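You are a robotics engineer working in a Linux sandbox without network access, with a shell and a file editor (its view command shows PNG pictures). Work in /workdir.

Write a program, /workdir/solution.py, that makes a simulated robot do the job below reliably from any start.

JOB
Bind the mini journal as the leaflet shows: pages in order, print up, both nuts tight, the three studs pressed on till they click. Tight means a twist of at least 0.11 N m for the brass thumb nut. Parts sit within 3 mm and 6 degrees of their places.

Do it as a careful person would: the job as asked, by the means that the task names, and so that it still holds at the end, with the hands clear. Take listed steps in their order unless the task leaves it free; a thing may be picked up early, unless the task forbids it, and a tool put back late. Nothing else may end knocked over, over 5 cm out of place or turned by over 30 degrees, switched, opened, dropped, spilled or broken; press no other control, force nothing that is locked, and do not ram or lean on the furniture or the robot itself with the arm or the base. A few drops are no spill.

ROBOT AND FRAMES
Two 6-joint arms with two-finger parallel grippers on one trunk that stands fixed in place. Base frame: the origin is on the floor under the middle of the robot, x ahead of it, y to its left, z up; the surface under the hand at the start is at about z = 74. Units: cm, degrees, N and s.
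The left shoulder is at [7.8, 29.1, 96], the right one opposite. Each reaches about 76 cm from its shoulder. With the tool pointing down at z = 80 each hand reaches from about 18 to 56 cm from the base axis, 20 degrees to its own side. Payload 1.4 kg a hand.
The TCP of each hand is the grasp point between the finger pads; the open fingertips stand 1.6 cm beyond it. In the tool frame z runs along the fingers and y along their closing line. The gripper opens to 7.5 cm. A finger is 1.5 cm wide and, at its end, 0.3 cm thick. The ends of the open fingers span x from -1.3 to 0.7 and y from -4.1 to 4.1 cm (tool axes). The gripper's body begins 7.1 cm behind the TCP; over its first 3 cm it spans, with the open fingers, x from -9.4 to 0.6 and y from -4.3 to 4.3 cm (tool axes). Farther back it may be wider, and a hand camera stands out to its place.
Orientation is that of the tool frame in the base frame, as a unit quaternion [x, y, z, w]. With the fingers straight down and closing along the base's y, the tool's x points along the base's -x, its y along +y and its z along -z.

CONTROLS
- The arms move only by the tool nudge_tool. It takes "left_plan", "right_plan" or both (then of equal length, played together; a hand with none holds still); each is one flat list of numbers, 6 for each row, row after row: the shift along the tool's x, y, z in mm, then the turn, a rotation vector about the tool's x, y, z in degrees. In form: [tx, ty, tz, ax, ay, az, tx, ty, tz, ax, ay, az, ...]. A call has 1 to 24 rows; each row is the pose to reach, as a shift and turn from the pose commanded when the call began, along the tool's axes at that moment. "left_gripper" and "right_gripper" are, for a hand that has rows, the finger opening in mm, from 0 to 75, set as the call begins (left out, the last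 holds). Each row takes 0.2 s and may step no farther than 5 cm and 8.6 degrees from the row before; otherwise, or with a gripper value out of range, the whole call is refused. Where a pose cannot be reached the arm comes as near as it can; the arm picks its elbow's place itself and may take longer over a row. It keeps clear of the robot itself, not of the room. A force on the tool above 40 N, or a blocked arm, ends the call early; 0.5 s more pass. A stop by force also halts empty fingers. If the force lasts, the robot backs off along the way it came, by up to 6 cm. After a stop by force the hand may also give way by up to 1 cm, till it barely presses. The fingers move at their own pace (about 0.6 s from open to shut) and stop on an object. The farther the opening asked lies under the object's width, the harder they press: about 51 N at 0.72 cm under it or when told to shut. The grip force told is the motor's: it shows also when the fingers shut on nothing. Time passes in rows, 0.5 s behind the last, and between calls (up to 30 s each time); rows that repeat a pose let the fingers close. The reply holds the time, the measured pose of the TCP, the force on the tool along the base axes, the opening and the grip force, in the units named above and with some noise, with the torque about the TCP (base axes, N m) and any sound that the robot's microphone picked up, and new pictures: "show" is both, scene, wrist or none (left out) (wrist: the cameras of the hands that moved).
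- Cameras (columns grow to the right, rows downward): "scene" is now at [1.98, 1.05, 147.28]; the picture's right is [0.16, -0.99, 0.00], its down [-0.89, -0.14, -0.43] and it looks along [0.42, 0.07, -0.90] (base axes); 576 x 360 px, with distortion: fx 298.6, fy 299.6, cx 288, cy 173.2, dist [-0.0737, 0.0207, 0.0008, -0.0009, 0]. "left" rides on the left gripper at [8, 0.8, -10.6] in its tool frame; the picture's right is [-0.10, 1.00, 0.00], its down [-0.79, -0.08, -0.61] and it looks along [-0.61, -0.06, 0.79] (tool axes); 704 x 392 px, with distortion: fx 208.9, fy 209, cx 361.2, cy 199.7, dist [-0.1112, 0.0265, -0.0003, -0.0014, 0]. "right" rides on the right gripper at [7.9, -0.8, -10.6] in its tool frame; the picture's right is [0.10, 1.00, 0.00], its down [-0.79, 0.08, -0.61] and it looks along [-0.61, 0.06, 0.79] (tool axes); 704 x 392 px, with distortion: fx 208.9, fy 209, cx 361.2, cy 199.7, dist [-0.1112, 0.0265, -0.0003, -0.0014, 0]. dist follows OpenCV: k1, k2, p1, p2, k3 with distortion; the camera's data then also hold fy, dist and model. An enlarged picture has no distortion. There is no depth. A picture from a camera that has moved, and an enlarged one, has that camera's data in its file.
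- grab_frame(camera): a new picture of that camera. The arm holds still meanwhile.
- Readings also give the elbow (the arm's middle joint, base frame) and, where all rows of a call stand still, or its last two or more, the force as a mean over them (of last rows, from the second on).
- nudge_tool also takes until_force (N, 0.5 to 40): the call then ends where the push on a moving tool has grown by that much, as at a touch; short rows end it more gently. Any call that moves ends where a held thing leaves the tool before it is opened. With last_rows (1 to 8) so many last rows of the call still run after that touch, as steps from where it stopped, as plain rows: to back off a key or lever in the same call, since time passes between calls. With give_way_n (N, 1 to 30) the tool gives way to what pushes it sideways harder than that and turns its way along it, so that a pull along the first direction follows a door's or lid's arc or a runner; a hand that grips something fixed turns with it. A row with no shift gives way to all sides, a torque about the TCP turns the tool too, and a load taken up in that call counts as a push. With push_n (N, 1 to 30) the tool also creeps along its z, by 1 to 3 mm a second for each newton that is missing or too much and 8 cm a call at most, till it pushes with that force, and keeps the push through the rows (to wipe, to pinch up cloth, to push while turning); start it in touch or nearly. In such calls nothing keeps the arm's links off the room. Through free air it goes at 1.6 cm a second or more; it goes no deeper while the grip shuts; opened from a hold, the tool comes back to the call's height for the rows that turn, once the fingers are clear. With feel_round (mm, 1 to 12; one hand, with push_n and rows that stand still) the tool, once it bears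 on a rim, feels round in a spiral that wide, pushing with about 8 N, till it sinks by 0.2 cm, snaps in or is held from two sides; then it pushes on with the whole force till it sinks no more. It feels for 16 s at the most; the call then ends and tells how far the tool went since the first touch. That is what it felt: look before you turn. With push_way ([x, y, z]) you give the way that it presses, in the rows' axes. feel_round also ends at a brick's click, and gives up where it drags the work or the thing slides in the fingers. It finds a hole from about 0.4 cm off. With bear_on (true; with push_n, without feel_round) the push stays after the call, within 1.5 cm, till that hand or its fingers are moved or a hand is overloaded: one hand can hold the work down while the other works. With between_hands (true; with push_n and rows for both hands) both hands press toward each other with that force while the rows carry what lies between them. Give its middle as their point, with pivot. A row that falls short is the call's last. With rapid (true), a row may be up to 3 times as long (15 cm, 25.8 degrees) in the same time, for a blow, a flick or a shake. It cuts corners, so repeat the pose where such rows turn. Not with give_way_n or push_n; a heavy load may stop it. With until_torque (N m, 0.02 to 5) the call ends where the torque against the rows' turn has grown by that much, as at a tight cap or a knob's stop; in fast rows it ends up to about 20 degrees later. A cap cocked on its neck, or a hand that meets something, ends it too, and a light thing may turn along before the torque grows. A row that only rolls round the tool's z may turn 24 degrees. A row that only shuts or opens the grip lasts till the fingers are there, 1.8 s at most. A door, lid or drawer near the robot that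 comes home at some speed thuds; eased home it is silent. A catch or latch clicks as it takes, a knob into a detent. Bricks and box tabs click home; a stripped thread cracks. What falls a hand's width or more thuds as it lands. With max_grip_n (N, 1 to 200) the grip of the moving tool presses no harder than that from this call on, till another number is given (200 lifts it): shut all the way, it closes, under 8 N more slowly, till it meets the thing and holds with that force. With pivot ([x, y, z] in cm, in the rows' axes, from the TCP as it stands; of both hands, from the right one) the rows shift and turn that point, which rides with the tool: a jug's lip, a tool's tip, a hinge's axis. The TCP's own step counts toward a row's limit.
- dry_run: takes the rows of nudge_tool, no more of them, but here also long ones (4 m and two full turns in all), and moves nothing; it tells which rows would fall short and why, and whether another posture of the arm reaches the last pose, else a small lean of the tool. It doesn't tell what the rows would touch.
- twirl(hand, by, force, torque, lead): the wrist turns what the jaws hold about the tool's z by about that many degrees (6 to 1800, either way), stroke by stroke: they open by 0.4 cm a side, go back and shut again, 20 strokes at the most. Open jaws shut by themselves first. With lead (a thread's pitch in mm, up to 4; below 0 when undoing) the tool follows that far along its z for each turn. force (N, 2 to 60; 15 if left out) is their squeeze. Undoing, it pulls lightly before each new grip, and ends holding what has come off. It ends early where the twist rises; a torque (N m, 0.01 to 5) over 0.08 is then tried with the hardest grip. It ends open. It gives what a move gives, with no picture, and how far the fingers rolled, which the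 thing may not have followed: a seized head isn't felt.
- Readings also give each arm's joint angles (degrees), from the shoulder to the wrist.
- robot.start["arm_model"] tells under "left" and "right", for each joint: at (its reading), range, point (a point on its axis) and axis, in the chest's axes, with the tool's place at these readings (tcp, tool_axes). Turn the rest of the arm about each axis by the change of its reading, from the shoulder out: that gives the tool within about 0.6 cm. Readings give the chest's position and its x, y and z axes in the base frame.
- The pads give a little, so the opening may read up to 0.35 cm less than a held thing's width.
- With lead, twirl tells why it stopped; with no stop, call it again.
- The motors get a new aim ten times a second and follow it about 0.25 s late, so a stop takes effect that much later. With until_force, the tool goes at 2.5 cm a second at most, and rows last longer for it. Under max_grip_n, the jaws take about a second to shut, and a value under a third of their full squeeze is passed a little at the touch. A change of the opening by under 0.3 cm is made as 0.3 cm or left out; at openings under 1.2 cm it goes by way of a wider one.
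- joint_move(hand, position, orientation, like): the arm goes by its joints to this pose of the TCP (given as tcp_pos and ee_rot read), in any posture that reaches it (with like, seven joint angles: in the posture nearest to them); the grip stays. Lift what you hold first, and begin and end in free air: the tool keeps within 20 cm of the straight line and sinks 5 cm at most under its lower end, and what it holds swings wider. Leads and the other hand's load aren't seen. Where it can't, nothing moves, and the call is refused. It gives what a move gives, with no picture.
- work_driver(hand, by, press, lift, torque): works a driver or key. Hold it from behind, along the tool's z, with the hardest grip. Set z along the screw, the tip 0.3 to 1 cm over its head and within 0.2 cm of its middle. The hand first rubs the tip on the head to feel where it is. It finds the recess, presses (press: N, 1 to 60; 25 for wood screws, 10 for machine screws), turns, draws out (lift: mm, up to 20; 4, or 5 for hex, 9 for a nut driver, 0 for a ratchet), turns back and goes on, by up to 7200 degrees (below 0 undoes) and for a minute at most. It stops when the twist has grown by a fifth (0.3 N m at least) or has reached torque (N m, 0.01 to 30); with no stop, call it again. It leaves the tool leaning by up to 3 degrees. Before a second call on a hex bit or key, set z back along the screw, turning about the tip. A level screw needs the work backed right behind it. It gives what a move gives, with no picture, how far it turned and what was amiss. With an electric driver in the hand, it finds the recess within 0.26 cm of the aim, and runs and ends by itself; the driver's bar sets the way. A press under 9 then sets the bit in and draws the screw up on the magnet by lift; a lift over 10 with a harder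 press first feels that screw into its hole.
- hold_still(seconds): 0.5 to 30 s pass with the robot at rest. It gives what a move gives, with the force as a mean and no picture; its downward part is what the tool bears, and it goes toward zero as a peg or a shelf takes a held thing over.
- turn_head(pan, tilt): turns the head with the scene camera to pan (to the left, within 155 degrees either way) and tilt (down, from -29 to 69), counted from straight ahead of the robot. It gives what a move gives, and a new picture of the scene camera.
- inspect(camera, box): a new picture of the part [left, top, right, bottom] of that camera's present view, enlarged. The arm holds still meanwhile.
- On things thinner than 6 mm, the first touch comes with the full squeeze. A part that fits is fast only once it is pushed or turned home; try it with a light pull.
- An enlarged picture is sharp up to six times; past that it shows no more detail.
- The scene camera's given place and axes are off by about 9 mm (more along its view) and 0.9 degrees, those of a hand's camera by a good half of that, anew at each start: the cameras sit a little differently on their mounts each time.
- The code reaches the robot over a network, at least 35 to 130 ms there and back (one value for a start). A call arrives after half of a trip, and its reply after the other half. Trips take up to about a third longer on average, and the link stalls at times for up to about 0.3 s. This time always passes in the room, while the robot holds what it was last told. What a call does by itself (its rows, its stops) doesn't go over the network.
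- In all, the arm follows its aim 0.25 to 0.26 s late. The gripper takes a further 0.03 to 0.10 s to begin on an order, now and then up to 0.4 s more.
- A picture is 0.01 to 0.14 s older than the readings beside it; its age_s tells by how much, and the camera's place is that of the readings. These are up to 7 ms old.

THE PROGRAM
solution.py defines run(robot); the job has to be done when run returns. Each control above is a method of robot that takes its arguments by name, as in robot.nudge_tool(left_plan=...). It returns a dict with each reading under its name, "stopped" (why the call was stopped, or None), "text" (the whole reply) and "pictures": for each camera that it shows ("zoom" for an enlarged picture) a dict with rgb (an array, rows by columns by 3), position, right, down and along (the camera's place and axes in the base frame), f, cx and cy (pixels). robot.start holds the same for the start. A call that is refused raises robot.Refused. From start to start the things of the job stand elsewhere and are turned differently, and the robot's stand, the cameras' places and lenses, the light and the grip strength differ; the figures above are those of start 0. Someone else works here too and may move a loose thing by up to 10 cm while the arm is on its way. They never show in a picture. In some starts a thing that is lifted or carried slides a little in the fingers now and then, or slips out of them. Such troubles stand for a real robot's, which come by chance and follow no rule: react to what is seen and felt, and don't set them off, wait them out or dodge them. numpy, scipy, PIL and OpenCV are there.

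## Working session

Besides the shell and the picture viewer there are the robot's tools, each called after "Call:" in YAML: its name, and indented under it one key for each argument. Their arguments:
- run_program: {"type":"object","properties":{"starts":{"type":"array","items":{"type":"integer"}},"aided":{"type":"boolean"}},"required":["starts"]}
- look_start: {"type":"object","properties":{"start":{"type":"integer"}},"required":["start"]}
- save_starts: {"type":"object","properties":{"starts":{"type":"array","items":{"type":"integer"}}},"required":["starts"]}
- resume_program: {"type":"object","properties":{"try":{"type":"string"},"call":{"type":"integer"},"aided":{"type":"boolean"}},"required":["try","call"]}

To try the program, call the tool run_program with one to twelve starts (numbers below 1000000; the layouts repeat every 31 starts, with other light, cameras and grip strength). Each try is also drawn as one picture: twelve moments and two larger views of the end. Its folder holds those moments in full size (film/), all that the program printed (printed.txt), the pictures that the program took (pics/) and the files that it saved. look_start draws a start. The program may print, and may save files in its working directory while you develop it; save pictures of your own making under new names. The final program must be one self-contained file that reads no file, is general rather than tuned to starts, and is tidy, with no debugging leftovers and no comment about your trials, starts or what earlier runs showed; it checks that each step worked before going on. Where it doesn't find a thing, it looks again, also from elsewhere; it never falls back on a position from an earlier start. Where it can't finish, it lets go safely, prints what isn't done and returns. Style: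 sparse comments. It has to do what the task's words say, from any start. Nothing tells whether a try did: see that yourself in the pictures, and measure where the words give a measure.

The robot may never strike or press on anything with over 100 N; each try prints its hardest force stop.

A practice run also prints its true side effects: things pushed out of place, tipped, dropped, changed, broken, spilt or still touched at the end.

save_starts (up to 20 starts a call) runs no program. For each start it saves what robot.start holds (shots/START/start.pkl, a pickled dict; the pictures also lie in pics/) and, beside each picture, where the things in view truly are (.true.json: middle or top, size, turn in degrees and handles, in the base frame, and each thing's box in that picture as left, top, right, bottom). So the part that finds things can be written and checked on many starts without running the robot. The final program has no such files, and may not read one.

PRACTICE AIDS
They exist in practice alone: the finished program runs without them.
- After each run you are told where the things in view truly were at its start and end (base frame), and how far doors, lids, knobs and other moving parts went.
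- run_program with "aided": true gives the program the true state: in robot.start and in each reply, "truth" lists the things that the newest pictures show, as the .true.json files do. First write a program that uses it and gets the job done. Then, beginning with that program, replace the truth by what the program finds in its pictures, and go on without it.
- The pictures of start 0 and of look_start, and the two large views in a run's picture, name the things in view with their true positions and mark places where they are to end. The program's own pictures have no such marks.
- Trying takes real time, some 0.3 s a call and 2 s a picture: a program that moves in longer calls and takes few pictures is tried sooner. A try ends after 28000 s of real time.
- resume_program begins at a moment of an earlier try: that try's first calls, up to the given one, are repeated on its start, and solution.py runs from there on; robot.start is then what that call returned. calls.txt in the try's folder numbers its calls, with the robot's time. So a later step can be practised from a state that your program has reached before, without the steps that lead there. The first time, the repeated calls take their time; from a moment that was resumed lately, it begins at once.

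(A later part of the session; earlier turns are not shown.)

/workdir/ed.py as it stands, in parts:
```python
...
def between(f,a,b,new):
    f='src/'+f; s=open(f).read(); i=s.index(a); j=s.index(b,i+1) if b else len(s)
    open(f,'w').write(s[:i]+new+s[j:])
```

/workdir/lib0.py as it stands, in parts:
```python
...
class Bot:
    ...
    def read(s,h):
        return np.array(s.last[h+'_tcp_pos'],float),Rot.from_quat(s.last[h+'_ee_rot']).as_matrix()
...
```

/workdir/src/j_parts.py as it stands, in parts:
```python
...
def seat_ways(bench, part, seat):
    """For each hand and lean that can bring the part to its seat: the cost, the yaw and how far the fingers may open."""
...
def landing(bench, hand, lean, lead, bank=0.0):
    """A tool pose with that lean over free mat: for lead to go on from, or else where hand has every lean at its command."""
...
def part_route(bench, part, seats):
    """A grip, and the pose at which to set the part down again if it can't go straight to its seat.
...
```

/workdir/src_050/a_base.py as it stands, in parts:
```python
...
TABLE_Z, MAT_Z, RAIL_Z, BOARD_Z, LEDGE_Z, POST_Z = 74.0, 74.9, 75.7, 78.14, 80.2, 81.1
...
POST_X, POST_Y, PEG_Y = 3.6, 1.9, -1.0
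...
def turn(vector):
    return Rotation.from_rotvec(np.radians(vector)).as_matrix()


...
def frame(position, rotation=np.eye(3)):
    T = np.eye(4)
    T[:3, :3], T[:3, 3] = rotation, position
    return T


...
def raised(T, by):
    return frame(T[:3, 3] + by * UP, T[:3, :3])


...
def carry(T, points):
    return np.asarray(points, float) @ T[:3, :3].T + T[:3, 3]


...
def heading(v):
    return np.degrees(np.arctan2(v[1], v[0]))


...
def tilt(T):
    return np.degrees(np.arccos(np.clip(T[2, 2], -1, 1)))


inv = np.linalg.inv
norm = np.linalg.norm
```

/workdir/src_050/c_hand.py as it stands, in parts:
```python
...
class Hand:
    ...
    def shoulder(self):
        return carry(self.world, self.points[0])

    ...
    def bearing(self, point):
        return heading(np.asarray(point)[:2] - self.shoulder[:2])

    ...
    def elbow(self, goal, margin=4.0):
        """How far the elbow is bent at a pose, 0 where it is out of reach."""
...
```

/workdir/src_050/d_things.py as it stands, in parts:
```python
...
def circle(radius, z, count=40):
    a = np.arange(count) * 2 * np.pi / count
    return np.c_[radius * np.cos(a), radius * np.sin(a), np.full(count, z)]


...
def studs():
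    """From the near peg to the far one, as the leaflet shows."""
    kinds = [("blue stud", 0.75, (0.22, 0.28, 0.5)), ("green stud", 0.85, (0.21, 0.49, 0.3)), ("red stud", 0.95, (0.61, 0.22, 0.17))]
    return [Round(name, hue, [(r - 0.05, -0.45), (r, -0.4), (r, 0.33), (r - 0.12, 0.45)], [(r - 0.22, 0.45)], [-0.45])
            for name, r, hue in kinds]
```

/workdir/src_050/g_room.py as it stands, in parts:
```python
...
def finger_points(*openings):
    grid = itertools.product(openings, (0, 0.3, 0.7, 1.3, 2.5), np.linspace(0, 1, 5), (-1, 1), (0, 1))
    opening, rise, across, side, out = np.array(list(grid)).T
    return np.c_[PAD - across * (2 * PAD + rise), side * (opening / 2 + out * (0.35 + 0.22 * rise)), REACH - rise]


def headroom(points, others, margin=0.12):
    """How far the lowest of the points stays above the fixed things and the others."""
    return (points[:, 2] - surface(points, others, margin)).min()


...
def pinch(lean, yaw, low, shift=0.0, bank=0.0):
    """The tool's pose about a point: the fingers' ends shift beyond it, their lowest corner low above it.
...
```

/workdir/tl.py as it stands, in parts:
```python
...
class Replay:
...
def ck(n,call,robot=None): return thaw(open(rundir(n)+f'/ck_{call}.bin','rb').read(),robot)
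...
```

```bash
cd /workdir && cat src/i_sheets.py; cat src/a_base.py
```

```text
LANE_X, LOW, HIGH = -13.5, 79.2, 83.1


def rail_stops(bench, sheet):
    """Free places on the rails, the nearest to the jig first."""
    spots = lattice(*np.outer([-1, 1], sheet.shell[-1, :2] + [0.6, 2.2]), 0.5)[2]
    spots, others = at_level(spots, 0.2), bench.others(sheet)
    places = [frame([x, side * y, RAIL_Z + sheet.thickness]) for y in np.arange(10.5 + sheet.width / 2, 35 - sheet.width / 2, 1.5)
              for x in (-7.5, 7.5) for side in (-1, 1)]
    return [T for T in places if (ground(carry(T, sheet.shell * [0.5, 1, 1])) == RAIL_Z).all()
            and max(other.top_at(carry(T, spots)).max() for other in others) == 0]


def lying_under(bench, sheet):
    """The loose sheets that it lies on."""
    points = carry(sheet.T, sheet.underside)
    return [other for other in bench.others(sheet) if isinstance(other, Sheet) and other not in bench.done
            and (np.abs(other.top_at(points) - points[:, 2]) < 0.12).mean() > 0.3]


def sheet_grip(bench, sheet, source, target):
    """The cost, hand and grip of the easiest way to carry a sheet. Leaning and a stretched arm cost precision."""
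    best, others = (np.inf, None, None), bench.others(sheet)
    fingers = finger_points(*sheet.width + np.array([-0.2, 0.9, 1.9]))
    for lean, shift in itertools.product([*range(0, 50, 5), -10, -20], (0, -1.5, 1.5, -2.5, 2.5)):
        cost = abs(lean) / 10 + shift ** 2 / 3
        if cost >= best[0]:
            continue
        room = headroom(carry(source @ pinch(lean, 0, -sheet.thickness, shift), fingers), others)
        grip = pinch(lean, 0, -sheet.thickness - np.clip(room, 0, 0.3), shift)
        for hand in bench.hands if room > -0.13 else ():
            bend = hand.elbow(target @ grip)
            total = cost + easing(bend) + 2 * (room < 0.4) + 20 * max(-room - 0.04, 0)
            if bend > 25 and total < best[0] and headroom(carry(source @ grip, hand.body), others) > 0.3:
                if all(hand.elbow(raised(T @ grip, up)) > 26 for T, up in ((source, 0), (source, 4), (target, 3))):
                    best = total, hand, grip
    return best


def sheet_route(bench, sheet, seat):
    """The hand, if any, the grip and, where the sheet is better taken anew on the way, a stop on the rails."""
    cost, hand, grip = sheet_grip(bench, sheet, sheet.T, seat)
    cost += 20 * bool(lying_under(bench, sheet))
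    best, stops = (cost - 0.6, hand, grip, None), rail_stops(bench, sheet) if cost > 2.7 else []
    for stop in stops[::1 + 2 * (len(stops) // 20)]:
        onward = sheet_grip(bench, sheet, stop, seat)[0]
        if onward < best[0]:
            cost, hand, grip = sheet_grip(bench, sheet, sheet.T, stop)
            if onward + 0.1 * cost < best[0]:
                best = onward + 0.1 * cost, hand, grip, stop
    say("==", sheet.name, best[0], *(["no way"] if best[1] is None else [best[1].side, "lean", tilt(best[2] @ frame([0, 0, 0], DOWN)), best[2][:3, 3], None if best[3] is None else best[3][:2, 3]]))  #D
    return best[1:]


def overlook_sheet(bench, sheet):
    """Looks from two sides for a sheet that fell or was moved."""
    place, views = np.r_[sheet.T[:2, 3], RAIL_Z], []
    sheet.T, sheet.astray, sheet.refuted = None, False, (*sheet.refuted, place)
    bench.use(bench.nearest_hand(place))
    for side in (-6, 6):
        bench.cross(bench.vantage(place + [0, side, 13]), opening=7.5)
        views.append(bench.hand.look(place + circle(11, 0, 8)))
    sheet.T, sheet.refuted = sheet.size_up(views, place, bench.others(sheet)), ()
    say("   found", sheet.T[:3, 3], angles(sheet.T[:3, :3]), [round(float(f[0]), 2) for f in sheet.fits[:4]], sheet.fits[0][1], bench.robot.truth(sheet.name.replace("cover", "rose")))  #D


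def see_lying(bench, sheet):
    """Measures the sheet's pose. Gives how far it is from where it was thought to be."""
    before, sheet.astray = sheet.T, True
    views = bench.see(sheet, before)
    T = sheet.find(views, before, [0.5, 0.5, 0.3, 3, 3, 4], [1.2, 1.2, 0.6, 5, 5, 8])
    say("   lying", T[:3, 3], angles(T[:3, :3]), sheet.sure, bench.support)  #D
    flat = frame(T[:3, 3], turn([0, 0, heading(T[:3, 0])]))
    room = headroom(carry(flat, sheet.underside), bench.others(sheet), margin=0)
    flat[:3, 3] = views[0].on_level(views[0].project(T[:3, 3]), T[2, 3] - room)
    flat, sureness = sheet.fit(views, flat, [0.4, 0.4, 0.02, 0.1, 0.1, 3])
    say("   flat", room, sureness)  #D
    if abs(room) < 1.4 and tilt(T) < 10 and sureness > sheet.sure - (0.25 if abs(room) < 0.35 and tilt(T) < 3.5 else 0.14):
        T = flat
    sheet.T, sheet.astray = T, False
    return norm(gap(T, before) * [1, 1, 4, 0.2, 0.2, 0.1])


def take_sheet(bench, sheet, grip):
    """Pinches the sheet by its long edges, unless it doesn't lie as planned.

    Where it lies flush on something, the fingertips feel for that or, if that is a loose sheet, stay just above it.
    """
    hand, flush = bench.hand, lowest(grip) > -sheet.thickness - 0.1
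    bench.cross(raised(sheet.T @ grip, 2.5), opening=sheet.width + 1.9)
    hand.sync()
    if see_lying(bench, sheet) > 1:
        return False
    hand.go(raised(sheet.T @ grip, 0.3 if flush else 0.1), pace=1.5)
    if see_lying(bench, sheet) > 1:
        return False
    if not flush:
        hand.settle(sheet.T @ grip, np.diag(1 / np.array([0.5, 0.25, 0.12, 1.2, 2, 1.5])))
    elif lying_under(bench, sheet):
        goal = raised(sheet.T @ grip, sheet.spare - sheet.thickness - lowest(grip))
        hand.settle(goal, np.diag(1 / np.array([0.6, 0.4, 0.04, 0.5, 3, 2.5])), 16)
        say("   shallow", sheet.spare, gap(hand.pose, goal))  #D
        sheet.spare -= 0.05
    else:
        hand.settle(raised(sheet.T @ grip, 0.3), np.diag(1 / np.array([0.5, 0.25, 0.12, 0.5, 2, 1.5])))
        hand.lower(0.5)
        say("   touch", gap(hand.pose, sheet.T @ grip), hand.reply[hand.side + "_contact_force"])  #D
    bench.grasp(sheet, sheet.width, 12)
    T = bench.watch([0.3, 0.3, 0.04, 0.25, 0.25, 2], [0.5, 0.3, 0.2, 2, 3, 3])
    say("   took", hand.width, "depth", T[2, 3] - sheet.thickness - lowest(hand.pose))  #D
    return True


def check_left_behind(bench, sheet, other):
    """Sees that the other, on which the sheet lay, has stayed. If not, it came along and lies under it again."""
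    bench.cross(bench.vantage(other.T[:3, 3] + 7 * UP), opening=7.5)
    try:
        see_lying(bench, other)
    except Trouble:
        say("   came along", other.name)  #D
        other.T = frame([*sheet.T[:2, 3], RAIL_Z + other.thickness], turn([0, 0, heading(sheet.T[:3, 0])]))
        sheet.T, sheet.spare, other.astray = raised(other.T, sheet.thickness), sheet.spare + 0.11, False


def way_in(sheet, T):
    """The points by which a sheet comes from the jig's near end to above T, clear of the posts."""
    x, y = T[:2, 3]
    if not within(T[:3, 3], [12, 9]):
        return [(LANE_X, np.clip(y, -9.5, 9.5), LOW), (x, y, LOW)]
    lane = min(y, POST_Y - 0.6 - sheet.width / 2) if abs(y) < 3 else y
    return [(LANE_X, lane, HIGH), (x, lane, HIGH), (x, y, HIGH)]


def carry_sheet(bench, goal):
    """Takes the sheet to above goal, low and over the jig only lengthwise: a slip then leaves it print up."""
    hand, start = bench.hand, bench.hand.pose @ bench.hold
    out, home = way_in(bench.load, start)[::-1], way_in(bench.load, goal)
    points = [out[0], home[-1]] if out[-1] == home[0] and out[0][2] == LOW else out + home
    poses = [frame(point, (goal if i else start)[:3, :3]) @ inv(bench.hold) for i, point in enumerate(points)]
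    poses = [raised(T, hand.trunk_lift(T)) for T in poses]
    kept = [T for T in poses[1:-1] if hand.elbow(T)]
    if len(kept) == len(poses) - 2:
        hand.go(*poses, slack=1.5)
    else:
        say("   no lane", [hand.elbow(T) for T in poses])  #D
        bench.cross(poses[-1])


def thread_sheet(bench, sheet, seat):
    """Puts the sheet's holes over the posts and lowers it onto the stack."""
    hand, level = bench.hand, seat[2, 3] - sheet.thickness
    entry, aside = raised(seat, POST_Z - 0.1 - level), np.zeros(3)
    for dither in DITHER:
        bench.line_up(frame(aside + dither) @ entry, sheet.holes, [0.08, 0.08, 0.22], 0.55)
        hand.lower(min((hand.pose @ bench.hold)[2, 3] - entry[2, 3] + 0.45, lowest(hand.pose) - level - 0.1))
        off = carry(bench.watch(hidden=0.25), sheet.holes) - carry(entry, sheet.holes)
        say("   dip", off.ravel(), hand.reply[hand.side + "_contact_force"])  #D
        if off[:, 2].max() < -0.15 and norm(off[:, :2], axis=1).max() < 0.28:
            break
        aside = np.clip(aside - 0.4 * off.mean(0), -ASIDE, ASIDE)
        hand.go(raised(hand.pose, 1.3), pace=0.7)
        bench.watch([0.06, 0.04, 0.08, 0.5, 0.8, 0.5])
    else:
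        raise Trouble(f"the {sheet.name} doesn't go onto the posts")
    drop = min(lowest(hand.pose), (hand.pose @ bench.hold)[2, 3] - sheet.thickness) - level - 0.15
    hand.go(moved(hand.pose, np.r_[-off.mean(0)[:2], -drop, 0, 0, 0]), pace=0.5, learn=False)
    bench.let_go(seat)


def rub(bench, point, level, ways):
    """Lays the shut fingertips on point, not under level, and draws them along the ways. Gives how high they end."""
    bench.closed_tips(point)
    hand = bench.hand
    hand.lower(lowest(hand.pose) - level + 0.15)
    say("   rub", point, lowest(hand.pose) - level, hand.reply[hand.side + "_contact_force"])  #D
    start = hand.aim
    shares = np.linspace(0, 1, 5)[1:, None]
    steps = np.vstack([a + shares * (b - a) for a, b in zip(np.vstack([0 * UP, ways]), np.array(ways, float))])
    hand.send([moved(start, np.r_[step, 0, 0, 0]) for step in steps], give_way_n=30)
    if not np.any(ways[-1]):
        hand.lower(lowest(hand.pose) - level + 0.15)
    height = lowest(hand.pose) - level
    say("   rubbed", height, hand.reply[hand.side + "_contact_force"])  #D
    hand.go(raised(hand.pose, 4), slack=9, opening=7)
    return height


def rub_down(bench, sheet, seat):
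    """Frees a sheet that hangs on the posts' ledges. Tells whether it was felt to lie on the stack."""
    ways = [(-0.6, -0.6, 0), (0.6, 0.6, 0), (-0.6, 0.6, 0), (0.6, -0.6, 0), (0, 0, 0)]
    return rub(bench, carry(sheet.T, sheet.holes.mean(0)), seat[2, 3], ways) < 0.12


def draw_out(bench, sheet):
    """Draws a sheet that can't be pinched down its slope or, where it lies flat, toward the near rails."""
    normal, middle = sheet.T[:3, 2], sheet.T[:3, 3]
    way = unit(normal * normal[2] - UP) if tilt(sheet.T) > 8 else unit(([-7.5, 18 * np.sign(middle[1]), 0] - middle) * [1, 1, 0])
    point = middle - 0.25 * sheet.width * way
    rub(bench, point, point[2] - 0.15, [2.0 * way])


def on_posts(sheet, seat):
    holes = carry(sheet.T, sheet.holes)
    return norm((holes - carry(seat, sheet.holes))[:, :2], axis=1).max() < 0.28 and holes[:, 2].max() < POST_Z + 0.35


def see_laid(bench, sheet, seat):
    """How far above its seat the sheet is seen on the posts."""
    views, sheet.astray = bench.see(sheet, seat), True
    sheet.T = sheet.find(views, seat, [0.1, 0.1, 0.03, 0.3, 0.3, 1], [0.04, 0.04, 0.7, 6, 6, 0.6])
    sheet.astray = not on_posts(sheet, seat) or sheet.sure < 0.6
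    bench.measure_posts(views[0])
    say("   laid", (carry(sheet.T, sheet.holes) - carry(seat, sheet.holes)).ravel(), angles(sheet.T[:3, :3]), sheet.sure, bench.support, bench.robot.truth(sheet.name.replace("cover", "rose")))  #D
    return np.inf if sheet.astray else carry(sheet.T, sheet.holes)[:, 2].max() - seat[2, 3]


def bind_sheet(bench, sheet):
    """One move toward binding the sheet. Tells whether it now lies on the stack."""
    seat = bench.board @ frame([0, POST_Y - sheet.holes[0, 1], bench.level(bench.sheets.index(sheet) + 1)])
    looked = sheet.astray
    if looked:
        overlook_sheet(bench, sheet)
    if on_posts(sheet, seat):
        felt = rub_down(bench, sheet, seat)
        bound = see_laid(bench, sheet, seat) < (1.0 if seat[2, 3] > LEDGE_Z - 0.15 else 0.3) and felt
    else:
        hand, grip, stop = sheet_route(bench, sheet, seat)
        if hand is None:
            if looked:
                draw_out(bench, sheet)
            sheet.astray = True
            return False
        bench.use(hand)
        under = lying_under(bench, sheet)
        if not take_sheet(bench, sheet, grip):
            return False
        carry_sheet(bench, seat if stop is None else stop)
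        if stop is not None:
            bench.set_down(stop @ inv(bench.hold))
            for other in under:
                check_left_behind(bench, sheet, other)
            return False
        thread_sheet(bench, sheet, seat)
        bound = see_laid(bench, sheet, seat) < 0.2 and seat[2, 3] < LEDGE_Z - 0.15
    if bound:
        sheet.T = seat
    return bound
"""Binds the mini journal.

Lengths are in cm. The world frame is the cutting mat's: its origin lies under the middle of the
jig, x runs along the spine, y toward the spine. The mat's grid tells each camera where it is.
"""
import collections
import contextlib
import functools
import itertools

import cv2
import numpy as np
from scipy.spatial.transform import Rotation

TABLE_Z, MAT_Z, RAIL_Z, BOARD_Z, LEDGE_Z, POST_Z = 74.0, 74.9, 75.7, 78.14, 80.2, 81.1
MAT_HALF, JIG_HALF = np.array([15.0, 38.0]), np.array([7.0, 4.8])
GRID = 2.0
POST_X, POST_Y, PEG_Y = 3.6, 1.9, -1.0
TIP, REACH, PAD = 1.6, 1.76, 0.6
DOWN = np.diag([-1.0, 1.0, -1.0])
UP = np.array([0.0, 0.0, 1.0])


class Trouble(Exception):
    pass


def turn(vector):
    return Rotation.from_rotvec(np.radians(vector)).as_matrix()


def angles(matrix):
    return np.degrees(Rotation.from_matrix(matrix).as_rotvec())


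def frame(position, rotation=np.eye(3)):
    T = np.eye(4)
    T[:3, :3], T[:3, 3] = rotation, position
    return T


def tool(position, lean=0.0, yaw=0.0):
    """Fingers down, leaning away from the camera's side by lean."""
    return frame(position, turn([0, 0, yaw]) @ turn([0, -lean, 0]) @ DOWN)


def moved(T, step):
    """Shifts a pose by step[:3] and turns it about its own origin by step[3:], in outer axes."""
    return frame(T[:3, 3] + step[:3], turn(step[3:]) @ T[:3, :3])


def raised(T, by):
    return frame(T[:3, 3] + by * UP, T[:3, :3])


def gap(A, B):
    """The step that takes B to A."""
    return np.r_[A[:3, 3] - B[:3, 3], angles(A[:3, :3] @ B[:3, :3].T)]


def carry(T, points):
    return np.asarray(points, float) @ T[:3, :3].T + T[:3, 3]


def gauge(points, tolerance, about):
    """Rows that turn a step about a point into the shifts of other points, in tolerances."""
    rows = [np.c_[np.eye(3), np.radians(np.cross(np.eye(3), p - about)).T] for p in np.atleast_2d(points)]
    return np.vstack([r / np.asarray(tolerance)[:, None] for r in rows])


def best_step(misses, weight, off, sigma):
    """The step that best cancels misses(step), of which large ones count little, and off, in sigmas."""
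    step = np.zeros(len(off))
    e = misses(step)
    E = np.array([misses(0.01 * nudge) - e for nudge in np.eye(len(off))]).T / 0.01
    for _ in range(20):
        W = E.T * weight ** 2 / (1 + (e + E @ step) ** 2)
        step = -np.linalg.solve(W @ E + np.diag(sigma ** -2.0), W @ e + off / sigma ** 2)
    return step


def unit(v):
    return v / np.maximum(np.linalg.norm(v, axis=-1, keepdims=True), 1e-9)


def within(points, half):
    return (np.abs(np.asarray(points)[..., :2]) < half).all(-1)


def heading(v):
    return np.degrees(np.arctan2(v[1], v[0]))


def apart(a, b):
    return abs((a - b + 180) % 360 - 180)


def tilt(T):
    return np.degrees(np.arccos(np.clip(T[2, 2], -1, 1)))


inv = np.linalg.inv
norm = np.linalg.norm
```

```bash
cd /workdir && cat > t92.py <<'EOF'
exec(open('tl.py').read())
say=print
R=Replay('50_249'); b=ck('50_249',677,R); t=b.studs[1]
others=b.others(b.load)
print('leaflet',b.leaflet.T[:2,3],heading(b.leaflet.T[:3,0]))
for hand in b.hands:
    print(hand.side,hand.shoulder)
    spots = [np.array([x, y, MAT_Z + 0.6]) for x in (-12.6, -10, -7.5, -2, 2) for y in np.arange(-35, 36, 3.5)]
    spots = [p for p in spots if headroom(p + np.vstack([circle(r, 0, 16) for r in (0.8, 1.6, 2.2)]), others) > 0.5]
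    reach = lambda hand, p: abs(norm(hand.shoulder[:2] - p[:2]) - 35)
    for p in sorted(spots,key=lambda p:reach(hand,p)):
        ok=[]
        for swing in (0,30,-30,60,-60,90,-90):
            s=''
            for a in (-35,-25,-15,0,30,45):
                T=frame(p)@pinch(a,hand.bearing(p)+swing,-0.4)
                s+= 'e' if not (hand.elbow(T)>30 and hand.elbow(raised(T,4))>20) else 'b' if headroom(carry(T, hand.body), others, margin=1.5) <= 0.35 else 'f' if headroom(carry(T, finger_points(3.6)), others, margin=0.5) <= 0 else '.'
            ok.append(s)
        print(p[:2],round(reach(hand,p),1),*ok)
EOF
python3 t92.py
```

```text
leaflet [19.5 -9.5] -3.0000000000000004
left [-35.89  21.33  91.92]
[-2. 14.] 0.3 ee...e e..... ebb..f b..fff bbbfff bfffbb bbbfff
[-2.  31.5] 0.4 ee...e e..fff ee.... bfffff b...ff bfffff bfffff
[-2. 28.] 0.5 ee...e e....f e..... bfffff b.ffff bfffff bfffff
[-2.  10.5] 0.6 ee.... ee.... eebbff b....b bbbbff bffffb bbbbff
[-10.   -3.5] 0.9 eebbb. eebbee eeffbb bbbbee b....b bbbb.. bf...b
[-2.  17.5] 0.9 ee...e efff.. e....f bfffff bbffff bfffbb bbffff
[-12.6  -3.5] 1.0 eeb..e ebbbee e..... bbbbee bfff.. bbbbee eefffe
[-10.   0.] 1.5 eebbbe ebbbee ebbbbb bbbbee bbbb.. bbbbb. b...fe
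[-2. 35.] 1.5 ee.... eeffff ee.... ffffff b....f fffff. bfffff
[ 2. 21.] 2.9 ee.... eef... eef... efffff efffff bffffb bfffff
[ 2.  24.5] 3.0 ee.... eeff.. eef... effff. effff. bfffff bfffff
[ 2.  17.5] 3.1 ee.... eef... eeff.. effffb ebfff. bfffbb bbffff
[-7.5  7. ] 3.2 ebbb.e ebbbbe ebbb.e bfffff bbbb.. b...ff bbbbbe
[-12.6   0. ] 3.4 ebbb.e ebbbee e....e bbbbee b..... bbbbee e....e
[ 2. 28.] 3.5 ee.... eeff.. eef... efffff efff.. bfffff bfffff
[-7.5 35. ] 3.5 eff..e effffe e....e ffffff bfff.f ffffff bfffff
[-10.    3.5] 3.6 ebbb.e ebbbee ebbbbe bbbbee bbbb.b bffbb. ....fe
[ 2. 14.] 3.6 ee.... eef... eeff.. efff.b ebbfff bfffbb bbbfff
[ 2.  31.5] 4.2 ee.... eeff.. ee.... efffff efff.. bfffff bfffff
[ 2.  10.5] 4.4 eee... ee...b eebb.. efff.. ebbbff bfffbb bbbbff
[-7.5 10.5] 4.6 ebb..e e....e ebbbfe bff.ff bbbbff bffffb bbbbfe
[-7.5 31.5] 4.8 eff..e effffe e....e bfffff bfffff bfffff bffffe
[-7.5 -7. ] 5.1 eeefff eefffb eefffb ebbbb. efffff bbbbff bfffbb
[ 2. 35.] 5.3 eee... eeff.. ee.... efffff efff.. ffffff bfffff
[-10.   7.] 5.4 ebbb.e ebbbee ebbb.e bff..e bbbb.. b..... .....e
[-12.6   3.5] 5.7 ebbbee bbbbee bbb..e bbbbee ...... b..... .....e
[-7.5 14. ] 5.7 eff..e bff..e bbbffe bfffff bbbfff bfffff bbbffe
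[-7.5 28. ] 5.8 eff..e bffffe bff..e bfffff bfffff bffffe bffffe
[-7.5 17.5] 6.4 e...ee bff..e bfff.e bfffff bbffff bfffff bbfffe
[-7.5 24.5] 6.4 e...ee bfff.e bff..e bfffff bfffff bffffe bffffe
[-7.5 21. ] 6.6 e...ee bff..e bfff.e bfffff bfffff bffffe bffffe
[ -7.5 -10.5] 7.7 eeefff eee... eeefff ee.... eeffbb bbbf.. bfffbb
[-12.6   7. ] 7.7 ebb.ee bbb.ee bbb.ee b...ee ...... b..... .....e
[ -7.5 -14. ] 10.3 eeefff eee... eeeffb eee... eeefbb bbffff bffffb
[ -2.  -10.5] 11.5 eee.ff eee... eeefbb eee... eeefbb bbbfff bfff..
[ -7.5 -17.5] 13.1 eeeeff eeee.. eeeefb eee... eeeffb bfff.f bfff.f
[ -2. -14.] 14.0 eeeeff eeee.. eeeebb eee... eeefbb eb..ff efff.e
[  2.  -10.5] 14.5 eeee.. eeee.. eeeebb eee... eeeebb ebbb.e e.fffe
[ -7.5 -21. ] 16.0 eeeeff eeee.. eeeefb eeee.. eeeeff eeff.e eeffee
[ -2.  -17.5] 16.5 eeeeff eeee.. eeeefb eeee.. eeeefb eee.ee eeefee
[  2. -14.] 16.8 eeee.b eeee.. eeeebb eeee.. eeeebb eeeeee eeeeee
[ -7.5 -24.5] 18.9 eeeeff eeee.. eeeeff eeee.. eeeeff eeeeee eeeeee
[ -2. -21.] 19.2 eeeeff eeee.. eeeefb eeee.. eeeefb eeeeee eeeeee
[  2.  -17.5] 19.3 eeee.b eeee.. eeeefb eeee.. eeeefb eeeeee eeeeee
[-12.6 -28. ] 19.6 eeeeee eeeeee eeeeee eeeeee eeeeee eeeeee eeeeee
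[  2. -21.] 21.8 eeee.. eeee.. eeeefb eeeee. eeeeeb eeeeee eeeeee
[ -7.5 -28. ] 21.9 eeeeee eeeeee eeeeee eeeeee eeeeee eeeeee eeeeee
[ -2.  -24.5] 22.0 eeeeff eeee.. eeeeff eeeee. eeeee. eeeeee eeeeee
[-12.6 -31.5] 22.7 eeeeee eeeeee eeeeee eeeeee eeeeee eeeeee eeeeee
[-10.  -31.5] 23.8 eeeeee eeeeee eeeeee eeeeee eeeeee eeeeee eeeeee
[  2.  -24.5] 24.5 eeee.. eeee.. eeeeff eeeeee eeeeee eeeeee eeeeee
[ -2. -28.] 24.8 eeeeee eeeeee eeeeee eeeeee eeeeee eeeeee eeeeee
[ -7.5 -31.5] 25.0 eeeeee eeeeee eeeeee eeeeee eeeeee eeeeee eeeeee
[-12.6 -35. ] 26.0 eeeeee eeeeee eeeeee eeeeee eeeeee eeeeee eeeeee
[-10. -35.] 27.0 eeeeee eeeeee eeeeee eeeeee eeeeee eeeeee eeeeee
[  2. -28.] 27.2 eeeeee eeeeee eeeeee eeeeee eeeeee eeeeee eeeeee
[ -2.  -31.5] 27.8 eeeeee eeeeee eeeeee eeeeee eeeeee eeeeee eeeeee
[ -7.5 -35. ] 28.1 eeeeee eeeeee eeeeee eeeeee eeeeee eeeeee eeeeee
[  2.  -31.5] 30.0 eeeeee eeeeee eeeeee eeeeee eeeeee eeeeee eeeeee
[ -2. -35.] 30.7 eeeeee eeeeee eeeeee eeeeee eeeeee eeeeee eeeeee
[  2. -35.] 32.9 eeeeee eeeeee eeeeee eeeeee eeeeee eeeeee eeeeee
right [-36.44 -38.67  91.92]
[ -2.  -31.5] 0.2 ee...e e..... e..... b..... b..... b..... ......
[ -2. -35.] 0.4 e....e e..... e..... ...... ...... ...... ......
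[ -7.5 -17.5] 0.9 eeff.e efffff e..... bfffff bff... bfffff bfffff
[ -2. -28.] 1.1 ee...e e..fff e..... bffff. b..... bff... ......
[ -7.5 -21. ] 1.1 efff.e effffe e..... bfffff bff..f bfffff bfffff
[ -2.  -24.5] 2.2 ee.... eeffff ee.... bfffff b....f bffff. ffffff
[ -7.5 -24.5] 2.8 eff..e effffe e....e bfffff bfff.f bfffff bfffff
[ -7.5 -14. ] 3.0 eeffff eeffff ee.... bbffff bff... bfffff bfffff
[  2. -35.] 3.6 ee.... ee.... eef... bff... fffff. bfffff ffffff
[ -2. -21.] 3.7 ee.... eeffff ee.... efffff e....f bffff. ffffff
[  2.  -31.5] 4.1 ee.... eeff.. eef... efffff efff.. bfffff bfffff
[ -7.5 -28. ] 4.2 e....e bffffe f....e bffff. ffff.. bfffff fffffe
[  2. -28.] 4.9 eef... eeff.. ee.... efffff efff.. bfffff bfffff
[ -7.5 -31.5] 5.2 e...ee b....e .....e b..... ...... b..... .....e
[ -7.5 -10.5] 5.4 eebf.f eebfff eef... ebbfff e..... bfffff bfffff
[ -2.  -17.5] 5.4 ee.... eeffff ee.... efffff e..... bffff. bfffff
[ -7.5 -35. ] 5.8 ....ee .....e .....e ...... ...... .....e .....e
[  2.  -24.5] 6.0 eee... eeff.. ee.... efffff efff.. bfffff bfffff
[  2. -21.] 7.3 eee... eeeff. eee... efffff efff.. ffffff bffff.
[ -2. -14.] 7.4 eee..f eeefff eee... ebffff e..... bbfff. bfffff
[-12.6  -3.5] 7.5 eeebff eee... eeebee e..... ebbbee eee... bbbbee
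[-10.  -31.5] 7.6 b...ee b...ee ....ee b..... ...... b....e .....e
[-7.5 -7. ] 7.9 eeebff eeebff eeebb. eebbff eebbfb bfffbf bfffff
[-10. -35.] 8.3 ....ee ....ee ....ee ...... ...... .....e .....e
[-12.6 -28. ] 8.9 b...ee b...ee fff.ee bfff.. ffffee bffffe fffffe
[  2.  -17.5] 8.9 eee... eeeff. eee... eeffff eef... bfffff bffffb
[-10.   -3.5] 9.0 eeebb. eeebbb eeebfe ee.... eebbee ffffff bbbbbf
[ -2.  -10.5] 9.5 eee... eeebff eee... eebfff ee.... bbbb.. bfffff
[-12.6 -31.5] 10.1 b...ee b...ee ....ee b....e ....ee b....e .....e
[-12.6   0. ] 10.4 eee... eee... eeebee ee.... eebbee eee..b bbbbee
[  2. -14.] 10.7 eee... eeeff. eee... eeffff eef... bbffff bffffb
[-12.6 -35. ] 10.9 ....ee ....ee ....ee ....ee ....ee .....e .....e
[-10.   0.] 11.8 eeebb. eeebbb eeeb.e eee..f eeebee .....f bbbbbe
[  2.  -10.5] 12.7 eeef.. eeebf. eee... eeefff eee... bbbbff bfffbb
[-12.6   3.5] 13.4 eeee.. eee... eeebee eee... eeebee eee..b bbbbee
[-10.    3.5] 14.8 eeeeb. eeee.b eeee.e eee.fb eeebee e....b bbbb.e
[-12.6   7. ] 16.5 eeee.. eeee.. eeeeee eeee.b eeeeee eee..e eeb.ee
[-10.   7.] 17.8 eeee.. eeee.. eeee.e eeee.b eeeeee eee.ee eeeeee
[-7.5  7. ] 19.1 eeeeff eeee.b eeeeff eeee.b eeeebf eeeeee eeeeee
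[-7.5 10.5] 22.1 eeeeee eeeeee eeeeee eeeeee eeeeee eeeeee eeeeee
[-2.  10.5] 25.0 eeeeee eeeeee eeeeee eeeeee eeeeee eeeeee eeeeee
[-7.5 14. ] 25.1 eeeeee eeeeee eeeeee eeeeee eeeeee eeeeee eeeeee
[ 2.  10.5] 27.4 eeeeee eeeeee eeeeee eeeeee eeeeee eeeeee eeeeee
[-2. 14.] 27.9 eeeeee eeeeee eeeeee eeeeee eeeeee eeeeee eeeeee
[-7.5 17.5] 28.2 eeeeee eeeeee eeeeee eeeeee eeeeee eeeeee eeeeee
[ 2. 14.] 30.2 eeeeee eeeeee eeeeee eeeeee eeeeee eeeeee eeeeee
[-2.  17.5] 30.9 eeeeee eeeeee eeeeee eeeeee eeeeee eeeeee eeeeee
[-7.5 21. ] 31.3 eeeeee eeeeee eeeeee eeeeee eeeeee eeeeee eeeeee
[ 2.  17.5] 33.1 eeeeee eeeeee eeeeee eeeeee eeeeee eeeeee eeeeee
[-7.5 24.5] 34.5 eeeeee eeeeee eeeeee eeeeee eeeeee eeeeee eeeeee
[ 2. 21.] 36.0 eeeeee eeeeee eeeeee eeeeee eeeeee eeeeee eeeeee
[-7.5 28. ] 37.7 eeeeee eeeeee eeeeee eeeeee eeeeee eeeeee eeeeee
[ 2.  24.5] 38.9 eeeeee eeeeee eeeeee eeeeee eeeeee eeeeee eeeeee
[-2. 28.] 40.0 eeeeee eeeeee eeeeee eeeeee eeeeee eeeeee eeeeee
[-7.5 31.5] 40.9 eeeeee eeeeee eeeeee eeeeee eeeeee eeeeee eeeeee
[ 2. 28.] 42.0 eeeeee eeeeee eeeeee eeeeee eeeeee eeeeee eeeeee
[-2.  31.5] 43.2 eeeeee eeeeee eeeeee eeeeee eeeeee eeeeee eeeeee
[-7.5 35. ] 44.2 eeeeee eeeeee eeeeee eeeeee eeeeee eeeeee eeeeee
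[ 2.  31.5] 45.0 eeeeee eeeeee eeeeee eeeeee eeeeee eeeeee eeeeee
[-2. 35.] 46.3 eeeeee eeeeee eeeeee eeeeee eeeeee eeeeee eeeeee
[ 2. 35.] 48.1 eeeeee eeeeee eeeeee eeeeee eeeeee eeeeee eeeeee
```

```bash
cd /workdir && cat t36.py; grep -n "==\|TROUBLE\|lies\|set down" runs/050_start249/dbg.txt | tail -30
```

```text
exec(open('tl.py').read())
L=pickle.load(open('layouts.pkl','rb'))
def fake(k):
    R=Replay('35_30'); b=Bench(R); red=[x for x in L[k] if x['name']=='red page'][0]
    o=np.round((np.array(red['centre'][:2])-[-7.5,23]-[2.5,3.5])/5)*5+[2.5,3.5]
    for h in b.hands: h.world=frame([-o[0],-o[1],0])
    for i,s in enumerate(b.sheets): s.T=frame([0,POST_Y-s.holes[0,1],b.level(i+1)])
    nn=iter(b.nuts)
    H=dict(pickle.load(open('heads2.pkl','rb'))); run=[r for r in H if int(r.split('_')[1])%31==k]
    if run:
        v=asview(H[run[0]][3]); v.rgb=v.rgb.astype(np.float32); b.leaflet=Leaflet(v)
    else:
        b.leaflet=Leaflet.__new__(Leaflet); b.leaflet.T=frame([22,0,TABLE_Z])
    print('leaflet',run,b.leaflet.T[:2,3],heading(b.leaflet.T[:3,0]))
    for x in L[k]:
        if 'nut' in x['name']: t=next(nn)
        elif 'stud' in x['name']: t=[s for s in b.studs if s.name.split()[0] in x['name']][0]
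        else: continue
        p=np.array(x['centre'])-[*o,0]; t.T=frame(p,turn([0,x['tilt']*np.sign(p[0]),0]))
    return b,o
if __name__=='__main__':
  notes=[]
  def say(*a): notes.append(a)
  for k in map(int,sys.argv[1:]):
    b,o=fake(k); print('layout',k,o); t0=time.time()
    for i,t in enumerate(b.nuts+b.studs):
        seat=frame([(-3.6,3.6)[i],POST_Y,80.82] if i<2 else [3.6*(i-3),PEG_Y,80.41])
        if t.T is None: print('  missing',t.name); t.T=seat; continue
        seats=seat_ways(b,t,seat); lk=[h.side[0] for h in b.hands if lookout(h,t.T[:3,3],b.others(t)) is not None]; line=str(lk)+f'  {t.name[:6]} {t.T[:2,3]} t{tilt(t.T):.0f}:'
        for step in range(5):
            try: (_,h,lean,yaw,bank,goal,w,ex),stop=part_route(b,t,seats)
            except Trouble as e: line+=' NOWAY'; break
            line+=f' {h.side[0]} l{lean} y{yaw-h.bearing(t.T[:3,3]):.0f} b{h.elbow(goal):.0f} c{notes[-1][9]:.1f} w{w:.1f}+{ex} low{lowest(goal)-t.T[2,3]:.2f}'
            if stop is None: line+=f' -> seat c{seats[h,lean][0]:.1f} y{seats[h,lean][1]:.0f} x{seats[h,lean][2]}'; break
            T=stop@inv(goal)@t.T; e=tilt(T); line+=f' -> l{notes[-1][11]} {stop[:2,3].round()} t{e:.0f} |'
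            r=0 if e<50 else 90 if e<130 else 180
            t.T=frame([*T[:2,3],MAT_Z+(t.radius if r==90 else t.height/2)],turn([0,0,heading(T[:3,2])])@turn([0,r,0]))
        t.T=seat
        if i<2: h,g=stroke_plan(b,seat); line+=f' strokes {h.side[0]} l{180-tilt(g[0]):.0f} {7.5*len(g)-7.5}'
        if 'NOWAY' in line or '|' in line or True: print(line)
    if True: print('  %.0fs'%(time.time()-t0))
330:[560 964]    set down [-12.57  -2.55  75.54] 0.95 [ 0.02 -0.02 -0.07 -0.03 -0.19 -0.04]
331:[568 980]    lies [-12.59  -2.53  75.35] tilt 0.01 9.03 [2.05, 1.25, 1.22] 0.88 True 65 [([29.9, 5.9, 75.3], 87.0, 0)]
332:[568 980] == blue stud -0.8 left lean 0 yaw 310 cost 1.2 then None 0 None 1.5 1.6 bank 0
352:[605 1018]    lies [15.53 -6.24 74.84] tilt 83.13 -1.16 [1.71, 1.66, 1.64] 0.97 False 31 [([58.0, 2.3, 74.8], -87.0, 83)]
353:[605 1018] == green stud 10.01 right lean 47 yaw -1.16 cost 2.54 then 40 1 [ -2.23 -30.39] 1.7 1.6 bank 0
354:[610 1034]    lies [15.48 -6.22 74.83] tilt 95.93 -179.74 [1.41, 1.4, 1.38] 0.91 False 12 [([58.0, 2.3, 74.8], -87.0, 83)]
355:[610 1034] == green stud 5.93 left lean 30 yaw 0.26 cost 3.05 then -35 0 [-1.49 21.87] 1.7 1.6 bank 0
356:[617 1053]    lies [15.45 -6.23 74.84] tilt 95.4 -179.31 [1.34, 1.32, 1.3] 0.94 False 22 [([58.0, 2.3, 74.8], -87.0, 83)]
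362:[633 1072]    set down [-1.93 21.12 76.14] 30.73 [-0.03 -0.09 -0.04 -0.2   0.65 -0.19]
363:[638 1079]    lies [-1.63 21.43 75.35] tilt 179.99 20.61 [2.0, 1.37, 0.86] 0.82 True 112 [([40.8, 29.9, 75.3], -40.0, 180)]
364:[638 1079] TROUBLE there is no way to take the green stud
365:[641 1103] TROUBLE there is no way to take the green stud
366:[644 1126] TROUBLE there is no way to take the green stud
367:[647 1151] TROUBLE there is no way to take the green stud
368:[649 1172] TROUBLE there is no way to take the green stud
369:[651 1193] TROUBLE there is no way to take the green stud
370:[653 1216] TROUBLE there is no way to take the green stud
371:[655 1238] TROUBLE there is no way to take the green stud
372:[657 1258] TROUBLE there is no way to take the green stud
373:[659 1280] TROUBLE there is no way to take the green stud
374:[661 1303] TROUBLE there is no way to take the green stud
375:[663 1327] TROUBLE there is no way to take the green stud
376:[665 1348] TROUBLE there is no way to take the green stud
377:[667 1369] TROUBLE there is no way to take the green stud
378:[669 1388] TROUBLE there is no way to take the green stud
379:[671 1409] TROUBLE there is no way to take the green stud
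380:[673 1432] TROUBLE there is no way to take the green stud
381:[675 1455] TROUBLE there is no way to take the green stud
383:[680 1482]    lies [-11.    -6.86  75.35] tilt 0.02 123.89 [2.32, 1.4, 1.36] 0.97 True 61 [([31.5, 1.6, 75.3], -139.0, 0)]
384:[680 1482] == red stud -0.81 left lean 0 yaw 310 cost 1.19 then None 0 None 1.9 1.6 bank 0
```

```bash
cd /workdir && python3 - <<'EOF'
exec(open('ed.py').read())
between('j_parts.py','def landing(','def part_route(','''def landing(bench, hand, lean, lead, bank=0.0):
    """A tool pose with that lean over free mat: for lead to go on from, or else where hand has most leans at its command."""
    others = bench.others(bench.load)
    spots = [np.array([x, y, MAT_Z + 0.6]) for x in (-12.6, -10, -7.5, -2, 2) for y in np.arange(-35, 36, 3.5)]
    spots = [p for p in spots if headroom(p + np.vstack([circle(r, 0, 16) for r in (0.8, 1.6, 2.2)]), others) > 0.5]
    reach = lambda hand, p: abs(norm(hand.shoulder[:2] - p[:2]) - 35)
    spots = sorted(spots, key=lambda p: reach(hand, p) + reach(lead or hand, p))[:35]
    demands = [()] if lead else [(-35, 45), (-25, 45), (-15, 45), (45,)]
    for leans, p, swing in itertools.product(demands, spots, (0, 30, -30, 60, -60, 90, -90)):
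        yaw = hand.bearing(p) + swing
        goals = [frame(p) @ pinch(a, yaw, -0.4 + abs(b) / 40, 0, b) for a, b in [(lean, bank), *((other, 0) for other in leans)]]
        if all(hand.elbow(T) > 30 and hand.elbow(raised(T, 4)) > 20 and headroom(carry(T, hand.body), others, margin=1.5) > 0.35
               and headroom(carry(T, finger_points(3.6)), others, margin=0.5) > 0 for T in goals):
            if lead is None or lead.elbow(frame(p) @ pinch(25, lead.bearing(p), 0)) > 45:
                return goals[0]


''')
EOF
sed -n '/^def landing/,/^def part_route/p' src/j_parts.py
cat > t93.py <<'EOF'
exec(open('t36.py').read().split("if __name__")[0])
notes=[]
def say(*a): notes.append(a)
def plan(b,t,seat):
    seats=seat_ways(b,t,seat); line=f'  {t.name[:6]} {t.T[:2,3]} t{tilt(t.T):.0f}:'
    for step in range(5):
        t0=time.time()
        try: (_,h,lean,yaw,bank,goal,w,ex),stop=part_route(b,t,seats)
        except Trouble as e: line+=' NOWAY'; break
        line+=f' {h.side[0]} l{lean} y{yaw-h.bearing(t.T[:3,3]):.0f} bk{bank} b{h.elbow(goal):.0f} c{notes[-1][9]:.1f} w{w:.1f} ({time.time()-t0:.0f}s)'
        if stop is None: line+=f' -> seat'; break
        T=stop@inv(goal)@t.T; e=tilt(T); line+=f' -> l{notes[-1][11]} {stop[:2,3].round()} t{e:.0f} |'
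        r=0 if e<50 else 90 if e<130 else 180
        t.T=frame([*T[:2,3],MAT_Z+(t.radius if r==90 else t.height/2)],turn([0,0,heading(T[:3,2])])@turn([0,r,0]))
    print(line)
if __name__=='__main__':
    R=Replay('50_249'); b=ck('50_249',677,R); t=b.studs[1]
    plan(b,t,frame([0,PEG_Y,80.41]))
EOF
python3 t93.py
```

```text
def landing(bench, hand, lean, lead, bank=0.0):
    """A tool pose with that lean over free mat: for lead to go on from, or else where hand has most leans at its command."""
    others = bench.others(bench.load)
    spots = [np.array([x, y, MAT_Z + 0.6]) for x in (-12.6, -10, -7.5, -2, 2) for y in np.arange(-35, 36, 3.5)]
    spots = [p for p in spots if headroom(p + np.vstack([circle(r, 0, 16) for r in (0.8, 1.6, 2.2)]), others) > 0.5]
    reach = lambda hand, p: abs(norm(hand.shoulder[:2] - p[:2]) - 35)
    spots = sorted(spots, key=lambda p: reach(hand, p) + reach(lead or hand, p))[:35]
    demands = [()] if lead else [(-35, 45), (-25, 45), (-15, 45), (45,)]
    for leans, p, swing in itertools.product(demands, spots, (0, 30, -30, 60, -60, 90, -90)):
        yaw = hand.bearing(p) + swing
        goals = [frame(p) @ pinch(a, yaw, -0.4 + abs(b) / 40, 0, b) for a, b in [(lean, bank), *((other, 0) for other in leans)]]
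        if all(hand.elbow(T) > 30 and hand.elbow(raised(T, 4)) > 20 and headroom(carry(T, hand.body), others, margin=1.5) > 0.35
               and headroom(carry(T, finger_points(3.6)), others, margin=0.5) > 0 for T in goals):
            if lead is None or lead.elbow(frame(p) @ pinch(25, lead.bearing(p), 0)) > 45:
                return goals[0]


def part_route(bench, part, seats):
  green  [-1.63 21.43] t180: l l-35 y70 bk0 b82 c1.4 w1.7 (7s) -> l51 [-3. 14.] t94 | l l-25 y30 bk0 b64 c0.4 w1.7 (3s) -> l51 [-3. 32.] t14 | l l0 y3 bk0 b96 c1.2 w1.7 (6s) -> seat
```

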